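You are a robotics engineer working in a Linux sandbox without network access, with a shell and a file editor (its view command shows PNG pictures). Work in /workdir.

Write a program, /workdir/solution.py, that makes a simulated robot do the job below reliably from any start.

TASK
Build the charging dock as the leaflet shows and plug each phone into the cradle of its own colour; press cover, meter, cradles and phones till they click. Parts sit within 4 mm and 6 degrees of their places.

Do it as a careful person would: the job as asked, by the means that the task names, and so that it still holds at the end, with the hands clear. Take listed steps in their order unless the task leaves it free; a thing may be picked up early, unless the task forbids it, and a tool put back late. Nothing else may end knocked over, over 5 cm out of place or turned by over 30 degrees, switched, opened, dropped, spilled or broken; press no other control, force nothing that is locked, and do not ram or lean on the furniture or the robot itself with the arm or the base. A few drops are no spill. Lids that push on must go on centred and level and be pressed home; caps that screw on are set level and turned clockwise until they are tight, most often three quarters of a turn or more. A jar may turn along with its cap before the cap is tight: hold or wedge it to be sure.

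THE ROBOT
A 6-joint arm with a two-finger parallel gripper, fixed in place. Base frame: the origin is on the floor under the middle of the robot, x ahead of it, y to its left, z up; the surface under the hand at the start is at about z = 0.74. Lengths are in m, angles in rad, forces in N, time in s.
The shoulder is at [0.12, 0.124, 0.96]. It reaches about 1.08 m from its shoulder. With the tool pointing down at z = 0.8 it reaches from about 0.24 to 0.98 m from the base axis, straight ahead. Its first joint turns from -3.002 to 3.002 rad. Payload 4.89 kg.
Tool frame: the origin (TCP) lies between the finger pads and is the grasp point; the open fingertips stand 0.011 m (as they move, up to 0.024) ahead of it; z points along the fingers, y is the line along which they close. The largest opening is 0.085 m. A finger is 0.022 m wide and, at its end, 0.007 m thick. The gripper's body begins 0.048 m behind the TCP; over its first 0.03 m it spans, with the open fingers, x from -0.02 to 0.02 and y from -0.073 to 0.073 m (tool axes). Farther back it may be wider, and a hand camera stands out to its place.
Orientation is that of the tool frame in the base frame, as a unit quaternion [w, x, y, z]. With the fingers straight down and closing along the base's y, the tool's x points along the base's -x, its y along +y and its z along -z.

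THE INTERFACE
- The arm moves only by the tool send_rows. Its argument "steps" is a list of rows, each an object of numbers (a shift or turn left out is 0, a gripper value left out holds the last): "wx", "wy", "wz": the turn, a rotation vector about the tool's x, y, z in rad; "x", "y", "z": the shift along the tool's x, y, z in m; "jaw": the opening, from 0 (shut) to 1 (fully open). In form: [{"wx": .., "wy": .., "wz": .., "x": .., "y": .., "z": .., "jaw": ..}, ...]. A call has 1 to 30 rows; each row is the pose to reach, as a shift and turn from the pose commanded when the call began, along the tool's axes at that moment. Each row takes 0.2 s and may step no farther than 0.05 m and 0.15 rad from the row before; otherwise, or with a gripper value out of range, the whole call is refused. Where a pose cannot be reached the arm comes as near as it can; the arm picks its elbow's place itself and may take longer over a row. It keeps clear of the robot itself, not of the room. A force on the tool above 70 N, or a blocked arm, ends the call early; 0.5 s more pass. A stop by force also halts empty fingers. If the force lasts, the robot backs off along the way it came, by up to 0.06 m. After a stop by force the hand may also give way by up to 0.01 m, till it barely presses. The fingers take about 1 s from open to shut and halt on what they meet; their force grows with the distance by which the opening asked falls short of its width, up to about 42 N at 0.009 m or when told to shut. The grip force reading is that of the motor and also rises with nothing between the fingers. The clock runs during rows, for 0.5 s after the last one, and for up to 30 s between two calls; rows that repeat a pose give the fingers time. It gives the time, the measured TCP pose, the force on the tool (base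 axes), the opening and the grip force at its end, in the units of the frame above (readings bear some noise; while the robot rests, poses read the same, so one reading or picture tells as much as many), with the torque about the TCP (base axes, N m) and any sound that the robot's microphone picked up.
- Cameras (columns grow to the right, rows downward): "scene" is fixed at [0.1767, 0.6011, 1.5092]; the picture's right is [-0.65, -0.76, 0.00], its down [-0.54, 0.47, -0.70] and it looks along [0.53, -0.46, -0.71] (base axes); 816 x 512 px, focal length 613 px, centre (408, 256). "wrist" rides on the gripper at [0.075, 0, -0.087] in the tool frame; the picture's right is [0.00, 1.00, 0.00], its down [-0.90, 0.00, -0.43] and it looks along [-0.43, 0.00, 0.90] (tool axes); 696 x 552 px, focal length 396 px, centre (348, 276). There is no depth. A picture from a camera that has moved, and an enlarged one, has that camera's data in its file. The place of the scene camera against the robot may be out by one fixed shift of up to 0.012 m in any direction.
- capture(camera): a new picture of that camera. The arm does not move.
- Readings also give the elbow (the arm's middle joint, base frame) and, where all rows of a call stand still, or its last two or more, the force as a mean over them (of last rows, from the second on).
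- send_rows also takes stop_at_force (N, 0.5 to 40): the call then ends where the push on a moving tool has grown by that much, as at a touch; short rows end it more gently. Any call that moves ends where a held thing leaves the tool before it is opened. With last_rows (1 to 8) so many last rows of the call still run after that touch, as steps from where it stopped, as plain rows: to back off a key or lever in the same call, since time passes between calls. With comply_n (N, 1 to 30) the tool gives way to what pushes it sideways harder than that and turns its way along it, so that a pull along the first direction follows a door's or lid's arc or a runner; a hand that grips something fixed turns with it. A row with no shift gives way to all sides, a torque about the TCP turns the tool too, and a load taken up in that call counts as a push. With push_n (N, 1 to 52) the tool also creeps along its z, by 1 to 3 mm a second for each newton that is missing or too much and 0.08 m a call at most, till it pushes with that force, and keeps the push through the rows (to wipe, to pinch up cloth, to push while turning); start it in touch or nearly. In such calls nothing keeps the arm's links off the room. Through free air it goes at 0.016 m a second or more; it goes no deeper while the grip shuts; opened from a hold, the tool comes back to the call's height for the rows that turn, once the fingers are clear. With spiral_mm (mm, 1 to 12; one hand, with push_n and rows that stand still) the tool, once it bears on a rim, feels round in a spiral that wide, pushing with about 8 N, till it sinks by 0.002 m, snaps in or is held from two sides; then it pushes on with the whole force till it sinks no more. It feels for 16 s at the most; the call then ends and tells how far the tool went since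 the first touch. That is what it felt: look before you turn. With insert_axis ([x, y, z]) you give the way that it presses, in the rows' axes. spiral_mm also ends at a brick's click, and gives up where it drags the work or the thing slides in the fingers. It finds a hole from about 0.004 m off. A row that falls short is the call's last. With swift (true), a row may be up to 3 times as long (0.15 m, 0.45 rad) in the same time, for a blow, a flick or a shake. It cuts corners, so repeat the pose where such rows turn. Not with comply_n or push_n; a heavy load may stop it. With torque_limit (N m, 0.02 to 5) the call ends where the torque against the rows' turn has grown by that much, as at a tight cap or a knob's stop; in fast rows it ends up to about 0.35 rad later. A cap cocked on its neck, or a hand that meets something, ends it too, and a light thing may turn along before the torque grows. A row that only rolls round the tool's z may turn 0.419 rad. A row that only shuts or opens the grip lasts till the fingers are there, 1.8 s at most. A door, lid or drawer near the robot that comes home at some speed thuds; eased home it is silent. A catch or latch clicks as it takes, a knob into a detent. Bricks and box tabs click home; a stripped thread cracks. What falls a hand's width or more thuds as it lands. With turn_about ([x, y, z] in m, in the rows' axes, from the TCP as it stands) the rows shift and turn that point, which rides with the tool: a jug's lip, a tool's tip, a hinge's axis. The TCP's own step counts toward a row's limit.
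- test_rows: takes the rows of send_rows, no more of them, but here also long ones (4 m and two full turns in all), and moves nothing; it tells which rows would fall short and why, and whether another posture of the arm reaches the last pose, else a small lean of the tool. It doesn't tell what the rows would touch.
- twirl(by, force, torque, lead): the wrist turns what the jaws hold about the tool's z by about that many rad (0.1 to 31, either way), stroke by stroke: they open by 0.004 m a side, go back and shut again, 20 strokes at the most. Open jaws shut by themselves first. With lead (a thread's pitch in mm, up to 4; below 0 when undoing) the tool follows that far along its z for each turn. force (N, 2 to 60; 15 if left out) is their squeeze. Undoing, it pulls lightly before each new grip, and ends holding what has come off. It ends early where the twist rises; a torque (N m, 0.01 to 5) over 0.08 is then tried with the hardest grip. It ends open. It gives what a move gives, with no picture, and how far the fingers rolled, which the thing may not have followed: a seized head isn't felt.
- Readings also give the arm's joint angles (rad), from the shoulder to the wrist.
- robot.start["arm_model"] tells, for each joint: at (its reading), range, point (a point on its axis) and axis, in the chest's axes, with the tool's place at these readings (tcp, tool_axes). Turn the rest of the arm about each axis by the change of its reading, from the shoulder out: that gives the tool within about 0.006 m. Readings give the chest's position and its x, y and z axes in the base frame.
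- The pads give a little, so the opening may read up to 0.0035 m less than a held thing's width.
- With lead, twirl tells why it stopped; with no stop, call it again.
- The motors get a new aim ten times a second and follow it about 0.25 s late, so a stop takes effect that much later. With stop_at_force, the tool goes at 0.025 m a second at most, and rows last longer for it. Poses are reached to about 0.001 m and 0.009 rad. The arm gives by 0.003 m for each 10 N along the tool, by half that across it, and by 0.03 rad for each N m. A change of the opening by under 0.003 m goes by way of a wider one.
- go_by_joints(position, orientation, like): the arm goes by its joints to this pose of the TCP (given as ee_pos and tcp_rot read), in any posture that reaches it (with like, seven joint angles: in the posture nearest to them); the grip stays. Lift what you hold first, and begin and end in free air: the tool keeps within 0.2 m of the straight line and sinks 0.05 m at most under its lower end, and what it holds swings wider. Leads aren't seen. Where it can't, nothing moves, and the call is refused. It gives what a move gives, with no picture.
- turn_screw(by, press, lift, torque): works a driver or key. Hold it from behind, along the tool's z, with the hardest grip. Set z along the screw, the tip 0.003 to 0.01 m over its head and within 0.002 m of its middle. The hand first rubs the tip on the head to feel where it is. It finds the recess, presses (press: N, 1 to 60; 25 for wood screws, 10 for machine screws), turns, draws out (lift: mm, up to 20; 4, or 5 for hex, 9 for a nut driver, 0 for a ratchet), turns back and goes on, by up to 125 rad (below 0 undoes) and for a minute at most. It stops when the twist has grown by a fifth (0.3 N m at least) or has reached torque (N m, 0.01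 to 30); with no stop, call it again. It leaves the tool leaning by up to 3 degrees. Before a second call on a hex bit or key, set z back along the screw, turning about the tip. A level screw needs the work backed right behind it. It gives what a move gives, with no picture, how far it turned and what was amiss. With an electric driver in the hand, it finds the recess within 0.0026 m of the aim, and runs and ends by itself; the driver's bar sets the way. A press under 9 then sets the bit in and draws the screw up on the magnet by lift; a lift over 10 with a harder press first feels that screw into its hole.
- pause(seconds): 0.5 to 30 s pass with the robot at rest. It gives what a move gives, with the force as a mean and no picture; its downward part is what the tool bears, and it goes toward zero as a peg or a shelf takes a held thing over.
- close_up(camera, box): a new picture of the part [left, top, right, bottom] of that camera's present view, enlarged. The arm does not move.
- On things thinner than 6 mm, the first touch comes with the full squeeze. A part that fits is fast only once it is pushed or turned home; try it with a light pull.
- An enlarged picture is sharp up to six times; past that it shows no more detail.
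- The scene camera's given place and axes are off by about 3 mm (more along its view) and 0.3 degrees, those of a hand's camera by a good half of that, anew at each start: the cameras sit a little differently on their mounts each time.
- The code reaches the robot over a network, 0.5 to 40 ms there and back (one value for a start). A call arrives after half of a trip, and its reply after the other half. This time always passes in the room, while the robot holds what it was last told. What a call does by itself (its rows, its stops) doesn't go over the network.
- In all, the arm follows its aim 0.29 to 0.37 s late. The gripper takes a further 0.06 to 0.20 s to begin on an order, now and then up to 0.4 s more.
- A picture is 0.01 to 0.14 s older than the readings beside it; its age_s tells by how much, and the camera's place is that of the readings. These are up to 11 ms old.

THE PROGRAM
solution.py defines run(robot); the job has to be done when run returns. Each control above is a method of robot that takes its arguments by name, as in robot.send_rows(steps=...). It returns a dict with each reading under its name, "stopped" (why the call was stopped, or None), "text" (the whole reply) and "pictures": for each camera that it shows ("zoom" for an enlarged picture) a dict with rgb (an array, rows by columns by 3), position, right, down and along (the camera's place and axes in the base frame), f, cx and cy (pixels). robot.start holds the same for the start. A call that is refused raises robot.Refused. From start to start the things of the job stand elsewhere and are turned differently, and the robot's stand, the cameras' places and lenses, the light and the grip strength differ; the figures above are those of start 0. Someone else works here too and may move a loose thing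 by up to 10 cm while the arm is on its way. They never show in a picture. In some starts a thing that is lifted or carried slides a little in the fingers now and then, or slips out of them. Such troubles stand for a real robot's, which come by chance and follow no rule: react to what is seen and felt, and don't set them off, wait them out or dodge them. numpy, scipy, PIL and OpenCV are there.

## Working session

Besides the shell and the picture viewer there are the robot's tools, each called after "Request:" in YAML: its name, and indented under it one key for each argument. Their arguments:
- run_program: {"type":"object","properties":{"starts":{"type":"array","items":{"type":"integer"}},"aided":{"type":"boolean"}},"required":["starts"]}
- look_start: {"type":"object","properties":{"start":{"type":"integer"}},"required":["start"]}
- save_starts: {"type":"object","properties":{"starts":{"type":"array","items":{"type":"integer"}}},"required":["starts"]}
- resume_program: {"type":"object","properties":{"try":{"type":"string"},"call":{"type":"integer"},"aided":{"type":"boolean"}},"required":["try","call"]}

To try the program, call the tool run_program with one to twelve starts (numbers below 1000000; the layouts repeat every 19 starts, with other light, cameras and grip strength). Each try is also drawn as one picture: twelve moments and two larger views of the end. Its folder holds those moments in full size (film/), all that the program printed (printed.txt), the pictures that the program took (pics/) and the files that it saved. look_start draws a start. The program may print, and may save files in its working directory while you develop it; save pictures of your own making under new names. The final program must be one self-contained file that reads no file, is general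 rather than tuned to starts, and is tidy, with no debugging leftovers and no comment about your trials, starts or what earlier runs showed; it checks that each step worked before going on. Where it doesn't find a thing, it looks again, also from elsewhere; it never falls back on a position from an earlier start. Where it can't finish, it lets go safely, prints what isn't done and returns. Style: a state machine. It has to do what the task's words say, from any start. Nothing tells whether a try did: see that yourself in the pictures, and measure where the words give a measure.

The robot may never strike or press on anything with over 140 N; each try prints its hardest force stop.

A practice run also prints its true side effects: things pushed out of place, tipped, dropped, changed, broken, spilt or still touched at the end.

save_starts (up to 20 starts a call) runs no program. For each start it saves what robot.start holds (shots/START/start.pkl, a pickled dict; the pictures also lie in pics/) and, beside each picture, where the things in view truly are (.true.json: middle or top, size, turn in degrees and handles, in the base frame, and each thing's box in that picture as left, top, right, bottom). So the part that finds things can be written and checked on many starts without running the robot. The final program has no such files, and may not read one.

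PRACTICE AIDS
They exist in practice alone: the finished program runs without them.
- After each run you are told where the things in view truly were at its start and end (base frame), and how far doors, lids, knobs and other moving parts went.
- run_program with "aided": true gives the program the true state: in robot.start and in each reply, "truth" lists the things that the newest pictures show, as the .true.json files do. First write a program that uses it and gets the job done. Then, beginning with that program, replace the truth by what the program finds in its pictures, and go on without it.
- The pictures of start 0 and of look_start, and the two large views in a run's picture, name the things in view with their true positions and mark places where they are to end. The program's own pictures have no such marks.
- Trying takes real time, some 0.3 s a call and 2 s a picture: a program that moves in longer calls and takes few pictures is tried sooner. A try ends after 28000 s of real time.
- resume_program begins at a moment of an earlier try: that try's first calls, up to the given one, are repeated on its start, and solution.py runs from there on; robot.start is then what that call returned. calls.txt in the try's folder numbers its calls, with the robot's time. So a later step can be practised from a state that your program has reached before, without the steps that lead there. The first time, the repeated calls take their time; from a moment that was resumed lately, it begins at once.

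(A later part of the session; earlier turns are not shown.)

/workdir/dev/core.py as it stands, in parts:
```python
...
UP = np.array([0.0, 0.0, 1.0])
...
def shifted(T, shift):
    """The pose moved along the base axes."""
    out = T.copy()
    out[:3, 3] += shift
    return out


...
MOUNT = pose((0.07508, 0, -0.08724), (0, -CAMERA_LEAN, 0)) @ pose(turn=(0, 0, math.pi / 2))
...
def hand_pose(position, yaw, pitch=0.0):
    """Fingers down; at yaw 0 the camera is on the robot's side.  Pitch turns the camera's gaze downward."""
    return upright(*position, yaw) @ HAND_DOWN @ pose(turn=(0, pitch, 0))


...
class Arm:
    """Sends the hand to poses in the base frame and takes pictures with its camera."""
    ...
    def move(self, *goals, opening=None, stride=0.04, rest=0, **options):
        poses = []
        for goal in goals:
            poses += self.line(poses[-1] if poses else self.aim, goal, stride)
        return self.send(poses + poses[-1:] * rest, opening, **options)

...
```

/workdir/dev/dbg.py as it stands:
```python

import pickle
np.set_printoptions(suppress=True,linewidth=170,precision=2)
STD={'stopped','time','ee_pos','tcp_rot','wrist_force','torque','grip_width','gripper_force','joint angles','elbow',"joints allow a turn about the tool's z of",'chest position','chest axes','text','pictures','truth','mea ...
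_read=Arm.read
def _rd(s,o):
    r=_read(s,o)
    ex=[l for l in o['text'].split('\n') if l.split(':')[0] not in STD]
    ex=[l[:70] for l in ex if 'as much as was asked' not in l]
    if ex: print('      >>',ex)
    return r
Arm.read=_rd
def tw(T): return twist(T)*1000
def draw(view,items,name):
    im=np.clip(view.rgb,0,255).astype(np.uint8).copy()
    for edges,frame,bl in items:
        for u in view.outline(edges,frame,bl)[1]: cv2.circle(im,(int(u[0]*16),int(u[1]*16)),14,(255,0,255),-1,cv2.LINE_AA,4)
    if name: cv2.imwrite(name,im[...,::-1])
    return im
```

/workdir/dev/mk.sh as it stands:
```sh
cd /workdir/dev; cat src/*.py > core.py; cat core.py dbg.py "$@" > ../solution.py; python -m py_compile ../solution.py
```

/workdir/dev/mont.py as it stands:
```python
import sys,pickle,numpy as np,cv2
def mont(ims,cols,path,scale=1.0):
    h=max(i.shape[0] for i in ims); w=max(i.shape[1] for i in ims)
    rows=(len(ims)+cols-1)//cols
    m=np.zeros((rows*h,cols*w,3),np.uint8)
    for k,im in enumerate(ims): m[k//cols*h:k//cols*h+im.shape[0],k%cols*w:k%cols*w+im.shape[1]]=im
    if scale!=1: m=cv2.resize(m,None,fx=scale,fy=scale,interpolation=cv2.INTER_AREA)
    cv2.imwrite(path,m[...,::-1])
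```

Request:
run_program:
  starts: [4,11]
  aided: true

```text
start 4: the program ran to its end; ended at 11 s after 7 calls; force stops 0; side effects: none; picture: runs/015_start4/film.png
truly, at the start (base frame, m): dock base middle [0.649, 0.269, 0.752], turned 13.0 degrees; power module middle [0.903, 0.512, 0.756], turned 67.0 degrees; divider middle [0.554, -0.09, 0.785], turned 19.0 degrees; divider middle [0.588, -0.078, 0.785], turned 19.0 degrees; divider middle [0.618, -0.068, 0.786], turned 19.0 degrees; divider middle [0.645, -0.059, 0.786], turned 19.0 degrees; divider middle [0.675, -0.048, 0.787], turned 19.0 degrees; divider middle [0.706, -0.038, 0.787], turned 19.0 degrees; module cover middle [0.861, 0.058, 0.756], turned 152.0 degrees; current meter middle [0.696, 0.102, 0.75], turned -161.0 degrees; red cradle middle [0.91, 0.186, 0.756], turned -10.0 degrees; red mended phone middle [0.692, 0.449, 0.821], turned 175.0 degrees; yellow cradle middle [0.857, 0.601, 0.756], turned -88.0 degrees; yellow mended phone middle [0.772, 0.441, 0.822], turned 175.0 degrees; green cradle middle [0.875, -0.068, 0.756], turned -155.0 degrees; green mended phone middle [0.613, 0.456, 0.821], turned 175.0 degrees
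truly, at the end (base frame, m): dock base middle [0.649, 0.269, 0.752], turned 13.0 degrees; power module middle [0.903, 0.512, 0.756], turned 67.0 degrees; divider middle [0.554, -0.09, 0.785], turned 19.0 degrees; divider middle [0.588, -0.078, 0.785], turned 19.0 degrees; divider middle [0.618, -0.068, 0.786], turned 19.0 degrees; divider middle [0.645, -0.059, 0.786], turned 19.0 degrees; divider middle [0.675, -0.048, 0.787], turned 19.0 degrees; divider middle [0.706, -0.038, 0.787], turned 19.0 degrees; module cover middle [0.861, 0.058, 0.756], turned 152.0 degrees; current meter middle [0.696, 0.102, 0.75], turned -161.0 degrees; red cradle middle [0.91, 0.186, 0.756], turned -10.0 degrees; red mended phone middle [0.692, 0.449, 0.821], turned 175.0 degrees; yellow cradle middle [0.857, 0.601, 0.756], turned -88.0 degrees; yellow mended phone middle [0.772, 0.441, 0.822], turned 175.0 degrees; green cradle middle [0.875, -0.068, 0.756], turned -155.0 degrees; green mended phone middle [0.613, 0.456, 0.821], turned 175.0 degrees
[ 0.44 -0.17  0.99]
0.0 (-0.25224237632071805, 1.2333216676395653, -0.24640862256273816) True
-0.45 (-0.8899138301295625, 0.6202266390581023, -0.8779513661202899) True
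0.42 (0.46580895038691666, 0.6958607087465734, 0.45608981163042966) True

start 11: the program ran to its end; ended at 12 s after 7 calls; force stops 0; side effects: none; picture: runs/015_start11/film.png
truly, at the start (base frame, m): dock base middle [0.569, 0.177, 0.752], turned 82.0 degrees; power module middle [0.819, 0.011, 0.756], turned 84.0 degrees; divider middle [0.477, -0.151, 0.785], turned 16.0 degrees; divider middle [0.511, -0.141, 0.786], turned 16.0 degrees; divider middle [0.542, -0.133, 0.786], turned 16.0 degrees; divider middle [0.57, -0.125, 0.786], turned 16.0 degrees; divider middle [0.6, -0.116, 0.787], turned 16.0 degrees; divider middle [0.631, -0.108, 0.787], turned 16.0 degrees; module cover middle [0.732, -0.037, 0.756], turned 75.0 degrees; current meter middle [0.561, -0.28, 0.748], turned 8.0 degrees; red cradle middle [0.804, 0.21, 0.756], turned -153.0 degrees; red mended phone middle [0.625, 0.438, 0.821], turned -177.0 degrees; yellow cradle middle [0.691, 0.156, 0.756], turned -161.0 degrees; yellow mended phone middle [0.705, 0.442, 0.822], turned -177.0 degrees; green cradle middle [0.816, 0.106, 0.756], turned -26.0 degrees; green mended phone middle [0.545, 0.433, 0.821], turned -177.0 degrees
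truly, at the end (base frame, m): dock base middle [0.569, 0.177, 0.752], turned 82.0 degrees; power module middle [0.819, 0.011, 0.756], turned 84.0 degrees; divider middle [0.477, -0.151, 0.785], turned 16.0 degrees; divider middle [0.511, -0.141, 0.786], turned 16.0 degrees; divider middle [0.542, -0.133, 0.786], turned 16.0 degrees; divider middle [0.57, -0.125, 0.786], turned 16.0 degrees; divider middle [0.6, -0.116, 0.787], turned 16.0 degrees; divider middle [0.631, -0.108, 0.787], turned 16.0 degrees; module cover middle [0.732, -0.037, 0.756], turned 75.0 degrees; current meter middle [0.561, -0.28, 0.748], turned 8.0 degrees; red cradle middle [0.804, 0.21, 0.756], turned -153.0 degrees; red mended phone middle [0.625, 0.438, 0.821], turned -177.0 degrees; yellow cradle middle [0.691, 0.156, 0.756], turned -161.0 degrees; yellow mended phone middle [0.705, 0.442, 0.822], turned -177.0 degrees; green cradle middle [0.816, 0.106, 0.756], turned -26.0 degrees; green mended phone middle [0.545, 0.433, 0.821], turned -177.0 degrees
[0.41 0.31 1.08]
0.0 (-0.2517251182177145, 1.2341220686934917, -0.245902332842306) True
-0.45 (-0.8897580624833037, 0.6226643472842752, -0.8777948531618066) True
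0.42 (0.4662968600875799, 0.69605813200696, 0.4565705848858505) True
```

```bash
cd /workdir/dev && python - <<'EOF'
import pickle
from mont import mont
ims=[]
for s in (4,11):
    o=pickle.load(open(f'../runs/015_start{s}/survey.pkl','rb'))
    ims+=[o[k]['pic']['rgb'][::-1,::-1] for k in (2,0,1)]
mont(ims,3,'../pics/sv.png')
EOF
```

```text
(no output)
```

View /workdir/pics/sv.png

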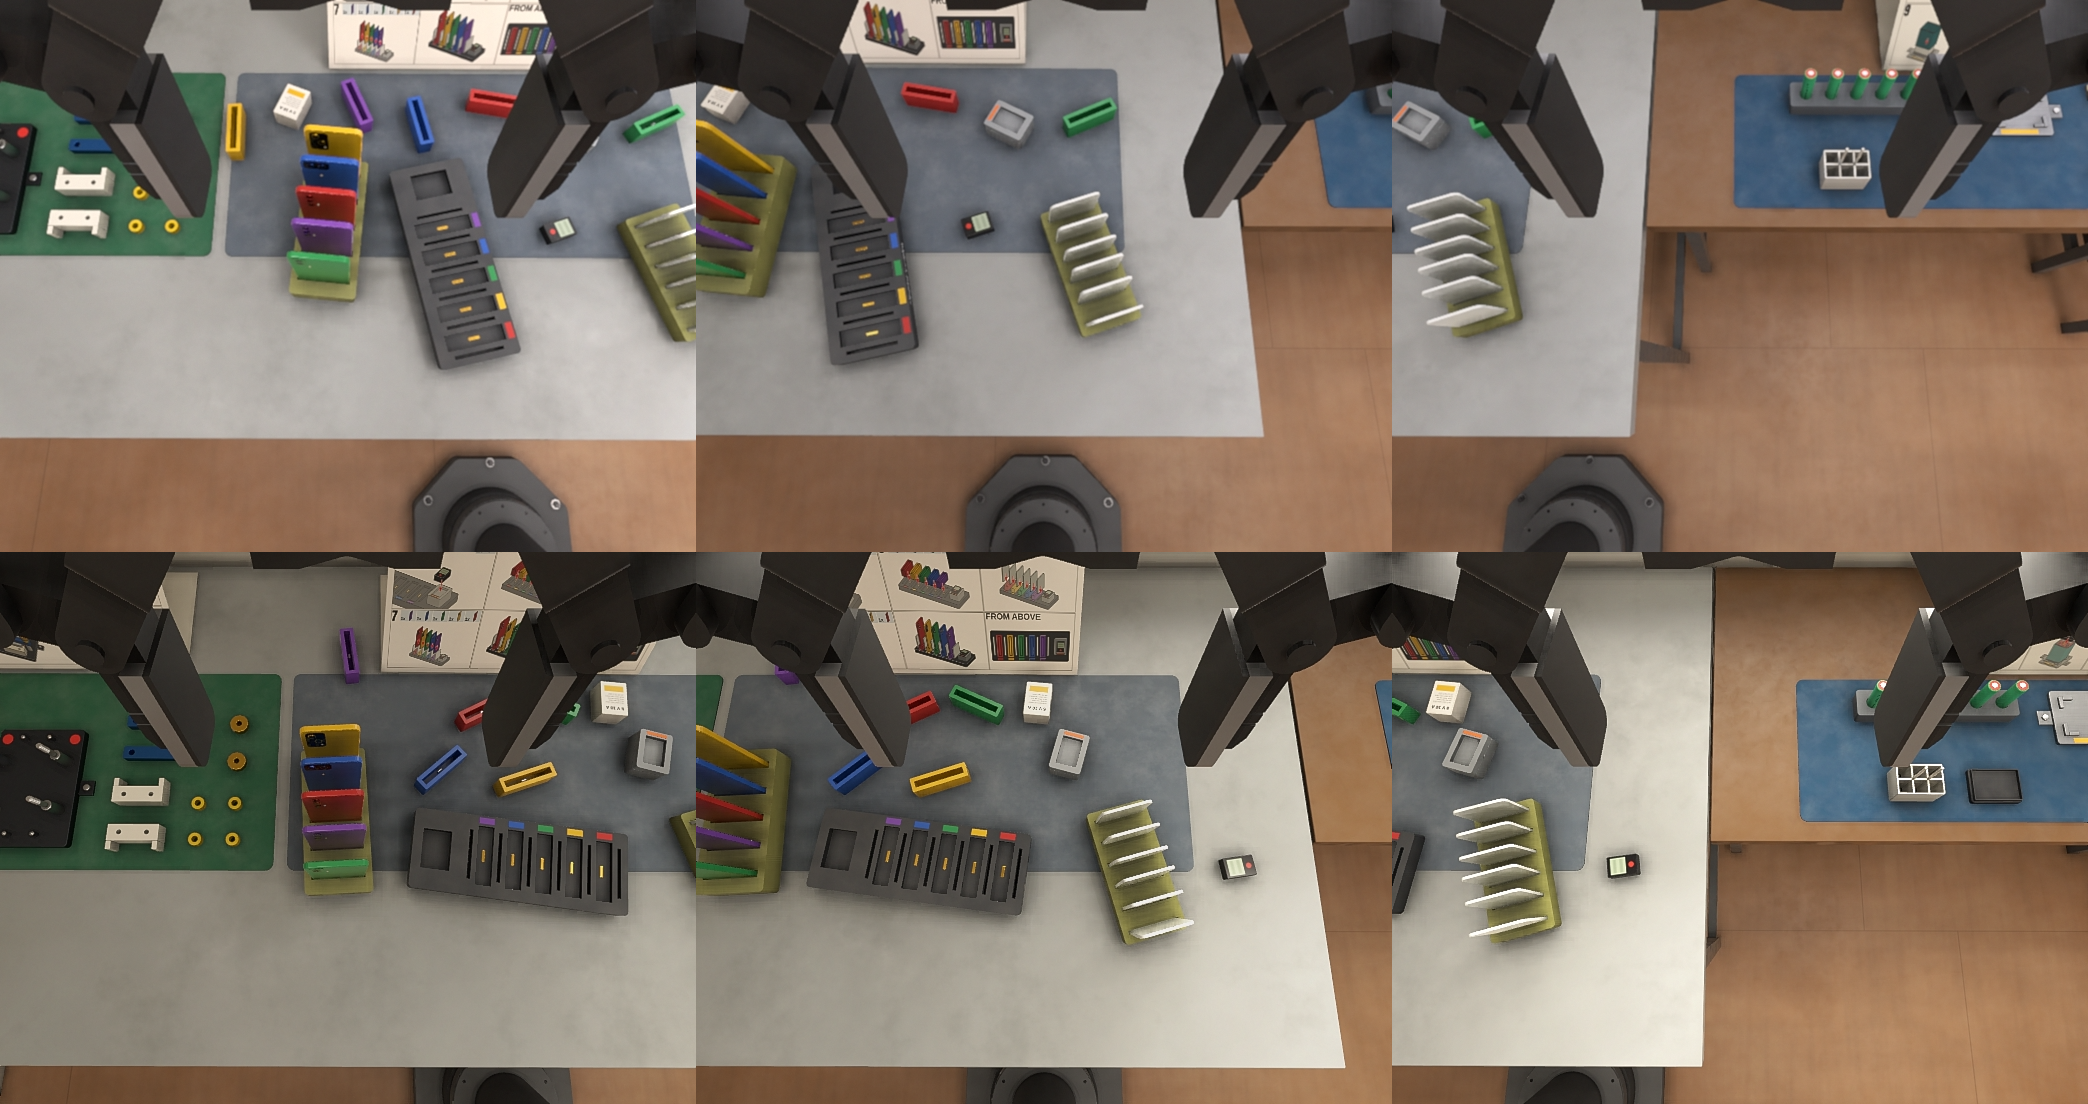

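```bash
cd /workdir/dev && cat > exp6.py <<'EOF'
def run(robot):
    a=Arm(robot); out=[]
    a.move(shifted(a.aim,UP*(1.18-a.aim[2,3])))
    for x,y in ((0.48,0.46),(0.55,0.24),(0.55,0.02),(0.55,-0.2),(0.47,-0.42)):
        c=hand_pose((0,0,0),0,0.28); T=shifted(c,np.array([x,y,1.30])-(c@MOUNT)[:3,3])
        ok=a.move(T,rest=1,opening=0.085)
        if not ok: print('short',y)
        o=robot.capture(camera='wrist')
        out.append(dict(pic=o['pictures']['wrist'],tool=a.tool.copy(),opening=a.opening,truth=o.get('truth')))
    pickle.dump(dict(views=out,start={k:v for k,v in robot.start.items() if k!='pictures'}),open('survey.pkl','wb'))
EOF
sh mk.sh exp6.py
```

```text
(no output)
```

Request:
run_program:
  starts: [19,20,21,22,23,24,25,26,27,28]
  aided: true

```text
start 19: the program ran to its end; ended at 12 s after 11 calls; force stops 0; side effects: none; picture: runs/016_start19/film.png
truly, at the start (base frame, m): dock base middle [0.571, 0.254, 0.752], turned 174.0 degrees; power module middle [0.802, 0.115, 0.756], turned 114.0 degrees; divider middle [0.635, -0.101, 0.787], turned -21.0 degrees; divider middle [0.667, -0.113, 0.787], turned -21.0 degrees; divider middle [0.697, -0.125, 0.787], turned -21.0 degrees; divider middle [0.727, -0.136, 0.787], turned -21.0 degrees; divider middle [0.754, -0.146, 0.787], turned -21.0 degrees; divider middle [0.784, -0.158, 0.787], turned -21.0 degrees; module cover middle [0.676, 0.079, 0.756], turned 67.0 degrees; current meter middle [0.798, 0.001, 0.75], turned 19.0 degrees; red cradle middle [0.544, 0.098, 0.754], turned -103.0 degrees; red mended phone middle [0.764, 0.488, 0.822], turned 179.0 degrees; yellow cradle middle [0.799, 0.398, 0.756], turned -93.0 degrees; yellow mended phone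 middle [0.844, 0.486, 0.822], turned 179.0 degrees; green cradle middle [0.877, -0.012, 0.756], turned -130.0 degrees; green mended phone middle [0.684, 0.489, 0.822], turned 179.0 degrees
truly, at the end (base frame, m): dock base middle [0.571, 0.254, 0.752], turned 174.0 degrees; power module middle [0.802, 0.115, 0.756], turned 114.0 degrees; divider middle [0.635, -0.101, 0.787], turned -21.0 degrees; divider middle [0.667, -0.113, 0.787], turned -21.0 degrees; divider middle [0.697, -0.125, 0.787], turned -21.0 degrees; divider middle [0.727, -0.136, 0.787], turned -21.0 degrees; module cover middle [0.676, 0.079, 0.756], turned 67.0 degrees; current meter middle [0.798, 0.001, 0.75], turned 19.0 degrees; red cradle middle [0.544, 0.098, 0.754], turned -103.0 degrees; red mended phone middle [0.764, 0.488, 0.822], turned 179.0 degrees; yellow cradle middle [0.799, 0.398, 0.756], turned -93.0 degrees; yellow mended phone middle [0.844, 0.486, 0.822], turned 179.0 degrees; green cradle middle [0.877, -0.012, 0.756], turned -130.0 degrees; green mended phone middle [0.684, 0.489, 0.822], turned 179.0 degrees; blue cradle middle [0.537, 0.028, 0.754], turned 56.0 degrees; blue mended phone middle [0.804, 0.487, 0.822], turned 179.0 degrees

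start 20: the program ran to its end; ended at 11 s after 11 calls; force stops 0; side effects: none; picture: runs/016_start20/film.png
truly, at the start (base frame, m): dock base middle [0.64, 0.195, 0.753], turned -90.0 degrees; power module middle [0.78, 0.12, 0.756], turned 23.0 degrees; divider middle [0.565, -0.121, 0.787], turned 4.0 degrees; divider middle [0.6, -0.118, 0.787], turned 4.0 degrees; divider middle [0.632, -0.116, 0.787], turned 4.0 degrees; divider middle [0.664, -0.114, 0.787], turned 4.0 degrees; divider middle [0.693, -0.113, 0.787], turned 4.0 degrees; divider middle [0.725, -0.111, 0.787], turned 4.0 degrees; module cover middle [0.577, -0.023, 0.756], turned -87.0 degrees; current meter middle [0.649, -0.003, 0.75], turned 169.0 degrees; red cradle middle [0.816, 0.33, 0.756], turned -5.0 degrees; red mended phone middle [0.622, 0.499, 0.821], turned 178.0 degrees; yellow cradle middle [0.507, 0.397, 0.754], turned 126.0 degrees; yellow mended phone middle [0.701, 0.497, 0.822], turned 178.0 degrees; green cradle middle [0.423, 0.184, 0.754], turned -172.0 degrees; green mended phone middle [0.542, 0.501, 0.821], turned 178.0 degrees
truly, at the end (base frame, m): dock base middle [0.64, 0.195, 0.753], turned -90.0 degrees; power module middle [0.78, 0.12, 0.756], turned 23.0 degrees; divider middle [0.565, -0.121, 0.787], turned 4.0 degrees; divider middle [0.6, -0.118, 0.787], turned 4.0 degrees; divider middle [0.632, -0.116, 0.787], turned 4.0 degrees; divider middle [0.664, -0.114, 0.787], turned 4.0 degrees; divider middle [0.693, -0.113, 0.787], turned 4.0 degrees; divider middle [0.725, -0.111, 0.787], turned 4.0 degrees; module cover middle [0.577, -0.023, 0.756], turned -87.0 degrees; current meter middle [0.649, -0.003, 0.75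], turned 169.0 degrees; red cradle middle [0.816, 0.33, 0.756], turned -5.0 degrees; red mended phone middle [0.622, 0.499, 0.821], turned 178.0 degrees; yellow cradle middle [0.507, 0.397, 0.754], turned 126.0 degrees; yellow mended phone middle [0.701, 0.497, 0.822], turned 178.0 degrees; green cradle middle [0.423, 0.184, 0.754], turned -172.0 degrees; green mended phone middle [0.542, 0.501, 0.821], turned 178.0 degrees

start 21: the program ran to its end; ended at 13 s after 11 calls; force stops 0; side effects: none; picture: runs/016_start21/film.png
truly, at the start (base frame, m): dock base middle [0.457, 0.2, 0.752], turned 5.0 degrees; power module middle [0.72, -0.09, 0.755], turned 177.0 degrees; divider middle [0.451, -0.068, 0.786], turned 35.0 degrees; divider middle [0.48, -0.048, 0.786], turned 35.0 degrees; divider middle [0.506, -0.029, 0.786], turned 35.0 degrees; divider middle [0.529, -0.012, 0.787], turned 35.0 degrees; divider middle [0.555, 0.006, 0.787], turned 35.0 degrees; divider middle [0.581, 0.025, 0.787], turned 35.0 degrees; module cover middle [0.72, 0.151, 0.756], turned -61.0 degrees; current meter middle [0.632, 0.313, 0.75], turned 95.0 degrees; red cradle middle [0.719, 0.304, 0.756], turned 166.0 degrees; red mended phone middle [0.568, 0.601, 0.822], turned 165.0 degrees; yellow cradle middle [0.516, 0.384, 0.756], turned 177.0 degrees; yellow mended phone middle [0.646, 0.581, 0.822], turned 165.0 degrees; green cradle middle [0.828, 0.051, 0.754], turned 111.0 degrees; green mended phone middle [0.491, 0.621, 0.822], turned 165.0 degrees
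truly, at the end (base frame, m): dock base middle [0.457, 0.2, 0.752], turned 5.0 degrees; power module middle [0.72, -0.09, 0.755], turned 177.0 degrees; divider middle [0.451, -0.068, 0.786], turned 35.0 degrees; divider middle [0.48, -0.048, 0.786], turned 35.0 degrees; divider middle [0.506, -0.029, 0.786], turned 35.0 degrees; divider middle [0.529, -0.012, 0.787], turned 35.0 degrees; divider middle [0.555, 0.006, 0.787], turned 35.0 degrees; divider middle [0.581, 0.025, 0.787], turned 35.0 degrees; module cover middle [0.72, 0.151, 0.756], turned -61.0 degrees; current meter middle [0.632, 0.313, 0.75], turned 95.0 degrees; red cradle middle [0.719, 0.304, 0.756], turned 166.0 degrees; red mended phone middle [0.568, 0.601, 0.822], turned 165.0 degrees; yellow cradle middle [0.516, 0.384, 0.756], turned 177.0 degrees; yellow mended phone middle [0.646, 0.581, 0.822], turned 165.0 degrees; green cradle middle [0.828, 0.051, 0.754], turned 111.0 degrees; green mended phone middle [0.491, 0.621, 0.822], turned 165.0 degrees

start 22: the program ran to its end; ended at 13 s after 11 calls; force stops 0; side effects: none; picture: runs/016_start22/film.png
truly, at the start (base frame, m): dock base middle [0.663, -0.353, 0.753], turned -91.0 degrees; power module middle [0.817, -0.433, 0.756], turned -14.0 degrees; divider middle [0.523, -0.718, 0.786], turned 9.0 degrees; divider middle [0.558, -0.712, 0.786], turned 9.0 degrees; divider middle [0.59, -0.707, 0.786], turned 9.0 degrees; divider middle [0.618, -0.703, 0.787], turned 9.0 degrees; divider middle [0.65, -0.698, 0.787], turned 9.0 degrees; divider middle [0.681, -0.693, 0.787], turned 9.0 degrees; module cover middle [0.5, -0.474, 0.754], turned 32.0 degrees; current meter middle [0.709, -0.569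, 0.75], turned -1.0 degrees; red cradle middle [0.52, -0.248, 0.754], turned -163.0 degrees; red mended phone middle [0.68, -0.125, 0.822], turned 177.0 degrees; yellow cradle middle [0.506, -0.093, 0.754], turned 43.0 degrees; yellow mended phone middle [0.76, -0.129, 0.822], turned 177.0 degrees; green cradle middle [0.597, -0.583, 0.756], turned -86.0 degrees; green mended phone middle [0.6, -0.122, 0.822], turned 177.0 degrees
truly, at the end (base frame, m): dock base middle [0.663, -0.353, 0.753], turned -91.0 degrees; power module middle [0.817, -0.433, 0.756], turned -14.0 degrees; divider middle [0.523, -0.718, 0.786], turned 9.0 degrees; divider middle [0.558, -0.712, 0.786], turned 9.0 degrees; divider middle [0.59, -0.707, 0.786], turned 9.0 degrees; divider middle [0.618, -0.703, 0.787], turned 9.0 degrees; divider middle [0.65, -0.698, 0.787], turned 9.0 degrees; divider middle [0.681, -0.693, 0.787], turned 9.0 degrees; module cover middle [0.5, -0.474, 0.754], turned 32.0 degrees; current meter middle [0.709, -0.569, 0.75], turned -1.0 degrees; red cradle middle [0.52, -0.248, 0.754], turned -163.0 degrees; red mended phone middle [0.68, -0.125, 0.822], turned 177.0 degrees; yellow cradle middle [0.506, -0.093, 0.754], turned 43.0 degrees; yellow mended phone middle [0.76, -0.129, 0.822], turned 177.0 degrees; green cradle middle [0.597, -0.583, 0.756], turned -86.0 degrees; green mended phone middle [0.6, -0.122, 0.822], turned 177.0 degrees

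start 23: the program ran to its end; ended at 14 s after 11 calls; force stops 0; side effects: none; picture: runs/016_start23/film.png
truly, at the start (base frame, m): dock base middle [0.649, 0.269, 0.752], turned 13.0 degrees; power module middle [0.903, 0.512, 0.756], turned 67.0 degrees; divider middle [0.554, -0.09, 0.785], turned 19.0 degrees; divider middle [0.588, -0.078, 0.785], turned 19.0 degrees; divider middle [0.618, -0.068, 0.786], turned 19.0 degrees; divider middle [0.645, -0.059, 0.786], turned 19.0 degrees; divider middle [0.675, -0.048, 0.787], turned 19.0 degrees; divider middle [0.706, -0.038, 0.787], turned 19.0 degrees; module cover middle [0.861, 0.058, 0.756], turned 152.0 degrees; current meter middle [0.696, 0.102, 0.75], turned -161.0 degrees; red cradle middle [0.91, 0.186, 0.756], turned -10.0 degrees; red mended phone middle [0.692, 0.449, 0.821], turned 175.0 degrees; yellow cradle middle [0.857, 0.601, 0.756], turned -88.0 degrees; yellow mended phone middle [0.772, 0.441, 0.822], turned 175.0 degrees; green cradle middle [0.875, -0.068, 0.756], turned -155.0 degrees; green mended phone middle [0.613, 0.456, 0.821], turned 175.0 degrees
truly, at the end (base frame, m): dock base middle [0.649, 0.269, 0.752], turned 13.0 degrees; power module middle [0.903, 0.512, 0.756], turned 67.0 degrees; divider middle [0.554, -0.09, 0.785], turned 19.0 degrees; divider middle [0.588, -0.078, 0.785], turned 19.0 degrees; divider middle [0.618, -0.068, 0.786], turned 19.0 degrees; divider middle [0.645, -0.059, 0.786], turned 19.0 degrees; divider middle [0.675, -0.048, 0.787], turned 19.0 degrees; divider middle [0.706, -0.038, 0.787], turned 19.0 degrees; module cover middle [0.861, 0.058, 0.756], turned 152.0 degrees; current meter middle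 [0.696, 0.102, 0.75], turned -161.0 degrees; red cradle middle [0.91, 0.186, 0.756], turned -10.0 degrees; red mended phone middle [0.692, 0.449, 0.821], turned 175.0 degrees; yellow cradle middle [0.857, 0.601, 0.756], turned -88.0 degrees; yellow mended phone middle [0.772, 0.441, 0.822], turned 175.0 degrees; green cradle middle [0.875, -0.068, 0.756], turned -155.0 degrees; green mended phone middle [0.613, 0.456, 0.821], turned 175.0 degrees

start 24: the program ran to its end; ended at 14 s after 11 calls; force stops 0; side effects: none; picture: runs/016_start24/film.png
truly, at the start (base frame, m): dock base middle [0.59, 0.095, 0.753], turned -90.0 degrees; power module middle [0.715, 0.031, 0.756], turned -101.0 degrees; divider middle [0.596, -0.213, 0.787], turned 22.0 degrees; divider middle [0.628, -0.2, 0.787], turned 22.0 degrees; divider middle [0.658, -0.189, 0.787], turned 22.0 degrees; divider middle [0.688, -0.177, 0.787], turned 22.0 degrees; divider middle [0.715, -0.166, 0.787], turned 22.0 degrees; divider middle [0.745, -0.154, 0.787], turned 22.0 degrees; module cover middle [0.758, -0.043, 0.756], turned 111.0 degrees; current meter middle [0.789, 0.177, 0.75], turned -30.0 degrees; red cradle middle [0.392, 0.157, 0.754], turned 47.0 degrees; red mended phone middle [0.581, 0.375, 0.821], turned 171.0 degrees; yellow cradle middle [0.758, 0.417, 0.756], turned -76.0 degrees; yellow mended phone middle [0.66, 0.363, 0.822], turned 171.0 degrees; green cradle middle [0.705, 0.145, 0.756], turned 24.0 degrees; green mended phone middle [0.502, 0.387, 0.821], turned 171.0 degrees
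truly, at the end (base frame, m): dock base middle [0.59, 0.095, 0.753], turned -90.0 degrees; power module middle [0.715, 0.031, 0.756], turned -101.0 degrees; divider middle [0.596, -0.213, 0.787], turned 22.0 degrees; divider middle [0.628, -0.2, 0.787], turned 22.0 degrees; divider middle [0.658, -0.189, 0.787], turned 22.0 degrees; divider middle [0.688, -0.177, 0.787], turned 22.0 degrees; divider middle [0.715, -0.166, 0.787], turned 22.0 degrees; divider middle [0.745, -0.154, 0.787], turned 22.0 degrees; module cover middle [0.758, -0.043, 0.756], turned 111.0 degrees; current meter middle [0.789, 0.177, 0.75], turned -30.0 degrees; red cradle middle [0.392, 0.157, 0.754], turned 47.0 degrees; red mended phone middle [0.581, 0.375, 0.821], turned 171.0 degrees; yellow cradle middle [0.758, 0.417, 0.756], turned -76.0 degrees; yellow mended phone middle [0.66, 0.363, 0.822], turned 171.0 degrees; green cradle middle [0.705, 0.145, 0.756], turned 24.0 degrees; green mended phone middle [0.502, 0.387, 0.821], turned 171.0 degrees

start 25: the program ran to its end; ended at 12 s after 11 calls; force stops 0; side effects: none; picture: runs/016_start25/film.png
truly, at the start (base frame, m): dock base middle [0.69, 0.195, 0.753], turned -90.0 degrees; power module middle [0.527, 0.16, 0.754], turned -98.0 degrees; divider middle [0.636, -0.045, 0.787], turned -16.0 degrees; divider middle [0.67, -0.055, 0.787], turned -16.0 degrees; divider middle [0.701, -0.063, 0.787], turned -16.0 degrees; divider middle [0.731, -0.072, 0.787], turned -16.0 degrees; divider middle [0.759, -0.08, 0.787], turned -16.0 degrees; divider middle [0.79, -0.088, 0.787], turned -16.0 degrees; module cover middle [0.889, -0.096, 0.756], turned 114.0 degrees; current meter middle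 [0.823, -0.216, 0.748], turned 5.0 degrees; red cradle middle [0.873, 0.082, 0.756], turned -15.0 degrees; red mended phone middle [0.638, 0.437, 0.821], turned -179.0 degrees; yellow cradle middle [0.871, 0.289, 0.756], turned -66.0 degrees; yellow mended phone middle [0.718, 0.438, 0.822], turned -179.0 degrees; green cradle middle [0.531, 0.254, 0.754], turned -47.0 degrees; green mended phone middle [0.558, 0.436, 0.821], turned -179.0 degrees
truly, at the end (base frame, m): dock base middle [0.69, 0.195, 0.753], turned -90.0 degrees; power module middle [0.527, 0.16, 0.754], turned -98.0 degrees; divider middle [0.636, -0.045, 0.787], turned -16.0 degrees; divider middle [0.67, -0.055, 0.787], turned -16.0 degrees; divider middle [0.701, -0.063, 0.787], turned -16.0 degrees; divider middle [0.731, -0.072, 0.787], turned -16.0 degrees; divider middle [0.759, -0.08, 0.787], turned -16.0 degrees; divider middle [0.79, -0.088, 0.787], turned -16.0 degrees; module cover middle [0.889, -0.096, 0.756], turned 114.0 degrees; current meter middle [0.823, -0.216, 0.748], turned 5.0 degrees; red cradle middle [0.873, 0.082, 0.756], turned -15.0 degrees; red mended phone middle [0.638, 0.437, 0.821], turned -179.0 degrees; yellow cradle middle [0.871, 0.289, 0.756], turned -66.0 degrees; yellow mended phone middle [0.718, 0.438, 0.822], turned -179.0 degrees; green cradle middle [0.531, 0.254, 0.754], turned -47.0 degrees; green mended phone middle [0.558, 0.436, 0.821], turned -179.0 degrees

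start 26: the program ran to its end; ended at 14 s after 11 calls; force stops 0; side effects: none; picture: runs/016_start26/film.png
truly, at the start (base frame, m): dock base middle [0.627, 0.133, 0.753], turned 66.0 degrees; power module middle [0.82, 0.18, 0.756], turned -89.0 degrees; divider middle [0.649, -0.139, 0.787], turned -3.0 degrees; divider middle [0.684, -0.141, 0.787], turned -3.0 degrees; divider middle [0.716, -0.142, 0.787], turned -3.0 degrees; divider middle [0.748, -0.144, 0.787], turned -3.0 degrees; divider middle [0.777, -0.145, 0.787], turned -3.0 degrees; divider middle [0.809, -0.147, 0.787], turned -3.0 degrees; module cover middle [0.835, 0.076, 0.756], turned -61.0 degrees; current meter middle [0.434, -0.008, 0.748], turned -95.0 degrees; red cradle middle [0.811, 0.262, 0.756], turned -77.0 degrees; red mended phone middle [0.633, 0.455, 0.821], turned 167.0 degrees; yellow cradle middle [0.789, 0.391, 0.756], turned 160.0 degrees; yellow mended phone middle [0.711, 0.436, 0.822], turned 167.0 degrees; green cradle middle [0.699, 0.345, 0.756], turned 95.0 degrees; green mended phone middle [0.555, 0.473, 0.821], turned 167.0 degrees
truly, at the end (base frame, m): dock base middle [0.627, 0.133, 0.753], turned 66.0 degrees; power module middle [0.82, 0.18, 0.756], turned -89.0 degrees; divider middle [0.649, -0.139, 0.787], turned -3.0 degrees; divider middle [0.684, -0.141, 0.787], turned -3.0 degrees; divider middle [0.716, -0.142, 0.787], turned -3.0 degrees; divider middle [0.748, -0.144, 0.787], turned -3.0 degrees; divider middle [0.777, -0.145, 0.787], turned -3.0 degrees; divider middle [0.809, -0.147, 0.787], turned -3.0 degrees; module cover middle [0.835, 0.076, 0.756], turned -61.0 degrees; current meter middle [0.434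, -0.008, 0.748], turned -95.0 degrees; red cradle middle [0.811, 0.262, 0.756], turned -77.0 degrees; red mended phone middle [0.633, 0.455, 0.821], turned 167.0 degrees; yellow cradle middle [0.789, 0.391, 0.756], turned 160.0 degrees; yellow mended phone middle [0.711, 0.436, 0.822], turned 167.0 degrees; green cradle middle [0.699, 0.345, 0.756], turned 95.0 degrees; green mended phone middle [0.555, 0.473, 0.821], turned 167.0 degrees

start 27: the program ran to its end; ended at 11 s after 11 calls; force stops 0; side effects: none; picture: runs/016_start27/film.png
truly, at the start (base frame, m): dock base middle [0.59, 0.074, 0.752], turned -108.0 degrees; power module middle [0.583, 0.289, 0.755], turned -101.0 degrees; divider middle [0.614, -0.16, 0.787], turned -18.0 degrees; divider middle [0.647, -0.171, 0.787], turned -18.0 degrees; divider middle [0.678, -0.181, 0.787], turned -18.0 degrees; divider middle [0.708, -0.191, 0.787], turned -18.0 degrees; divider middle [0.736, -0.2, 0.787], turned -18.0 degrees; divider middle [0.766, -0.21, 0.787], turned -18.0 degrees; module cover middle [0.793, -0.048, 0.756], turned -27.0 degrees; current meter middle [0.87, -0.143, 0.75], turned -154.0 degrees; red cradle middle [0.83, 0.19, 0.756], turned -96.0 degrees; red mended phone middle [0.635, 0.428, 0.821], turned -165.0 degrees; yellow cradle middle [0.833, 0.295, 0.756], turned 38.0 degrees; yellow mended phone middle [0.712, 0.449, 0.822], turned -165.0 degrees; green cradle middle [0.83, 0.146, 0.756], turned -90.0 degrees; green mended phone middle [0.558, 0.408, 0.821], turned -165.0 degrees
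truly, at the end (base frame, m): dock base middle [0.59, 0.074, 0.752], turned -108.0 degrees; power module middle [0.583, 0.289, 0.755], turned -101.0 degrees; divider middle [0.614, -0.16, 0.787], turned -18.0 degrees; divider middle [0.647, -0.171, 0.787], turned -18.0 degrees; divider middle [0.678, -0.181, 0.787], turned -18.0 degrees; divider middle [0.708, -0.191, 0.787], turned -18.0 degrees; divider middle [0.736, -0.2, 0.787], turned -18.0 degrees; divider middle [0.766, -0.21, 0.787], turned -18.0 degrees; module cover middle [0.793, -0.048, 0.756], turned -27.0 degrees; current meter middle [0.87, -0.143, 0.75], turned -154.0 degrees; red mended phone middle [0.635, 0.428, 0.821], turned -165.0 degrees; yellow mended phone middle [0.712, 0.449, 0.822], turned -165.0 degrees; green mended phone middle [0.558, 0.408, 0.821], turned -165.0 degrees; blue mended phone middle [0.674, 0.438, 0.822], turned -165.0 degrees; purple cradle middle [0.782, 0.075, 0.756], turned -119.0 degrees; purple mended phone middle [0.596, 0.418, 0.821], turned -165.0 degrees

start 28: the program ran to its end; ended at 13 s after 11 calls; force stops 0; side effects: none; picture: runs/016_start28/film.png
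truly, at the start (base frame, m): dock base middle [0.427, 0.284, 0.752], turned 0.0 degrees; power module middle [0.384, 0.177, 0.754], turned 37.0 degrees; divider middle [0.512, -0.048, 0.787], turned -29.0 degrees; divider middle [0.542, -0.065, 0.787], turned -29.0 degrees; divider middle [0.57, -0.08, 0.787], turned -29.0 degrees; divider middle [0.598, -0.096, 0.787], turned -29.0 degrees; divider middle [0.624, -0.11, 0.787], turned -29.0 degrees; divider middle [0.652, -0.125, 0.787], turned -29.0 degrees; module cover middle [0.699, 0.143, 0.756], turned 125.0 degrees; current meter middle [0.393, -0.036, 0.748], turned 167.0 degrees; red cradle middle [0.48, 0.114, 0.756], turned -14.0 degrees; red mended phone middle [0.54, 0.419, 0.821], turned 179.0 degrees; yellow cradle middle [0.698, 0.494, 0.756], turned -172.0 degrees; yellow mended phone middle [0.62, 0.419, 0.822], turned 179.0 degrees; green cradle middle [0.555, 0.074, 0.756], turned -142.0 degrees; green mended phone middle [0.46, 0.42, 0.821], turned 179.0 degrees
truly, at the end (base frame, m): dock base middle [0.427, 0.284, 0.752], turned 0.0 degrees; power module middle [0.384, 0.177, 0.754], turned 37.0 degrees; divider middle [0.512, -0.048, 0.787], turned -29.0 degrees; divider middle [0.542, -0.065, 0.787], turned -29.0 degrees; divider middle [0.57, -0.08, 0.787], turned -29.0 degrees; divider middle [0.598, -0.096, 0.787], turned -29.0 degrees; divider middle [0.624, -0.11, 0.787], turned -29.0 degrees; divider middle [0.652, -0.125, 0.787], turned -29.0 degrees; module cover middle [0.699, 0.143, 0.756], turned 125.0 degrees; current meter middle [0.393, -0.036, 0.748], turned 167.0 degrees; red cradle middle [0.48, 0.114, 0.756], turned -14.0 degrees; red mended phone middle [0.54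, 0.419, 0.821], turned 179.0 degrees; yellow cradle middle [0.698, 0.494, 0.756], turned -172.0 degrees; yellow mended phone middle [0.62, 0.419, 0.822], turned 179.0 degrees; green cradle middle [0.555, 0.074, 0.756], turned -142.0 degrees; green mended phone middle [0.46, 0.42, 0.821], turned 179.0 degrees
```

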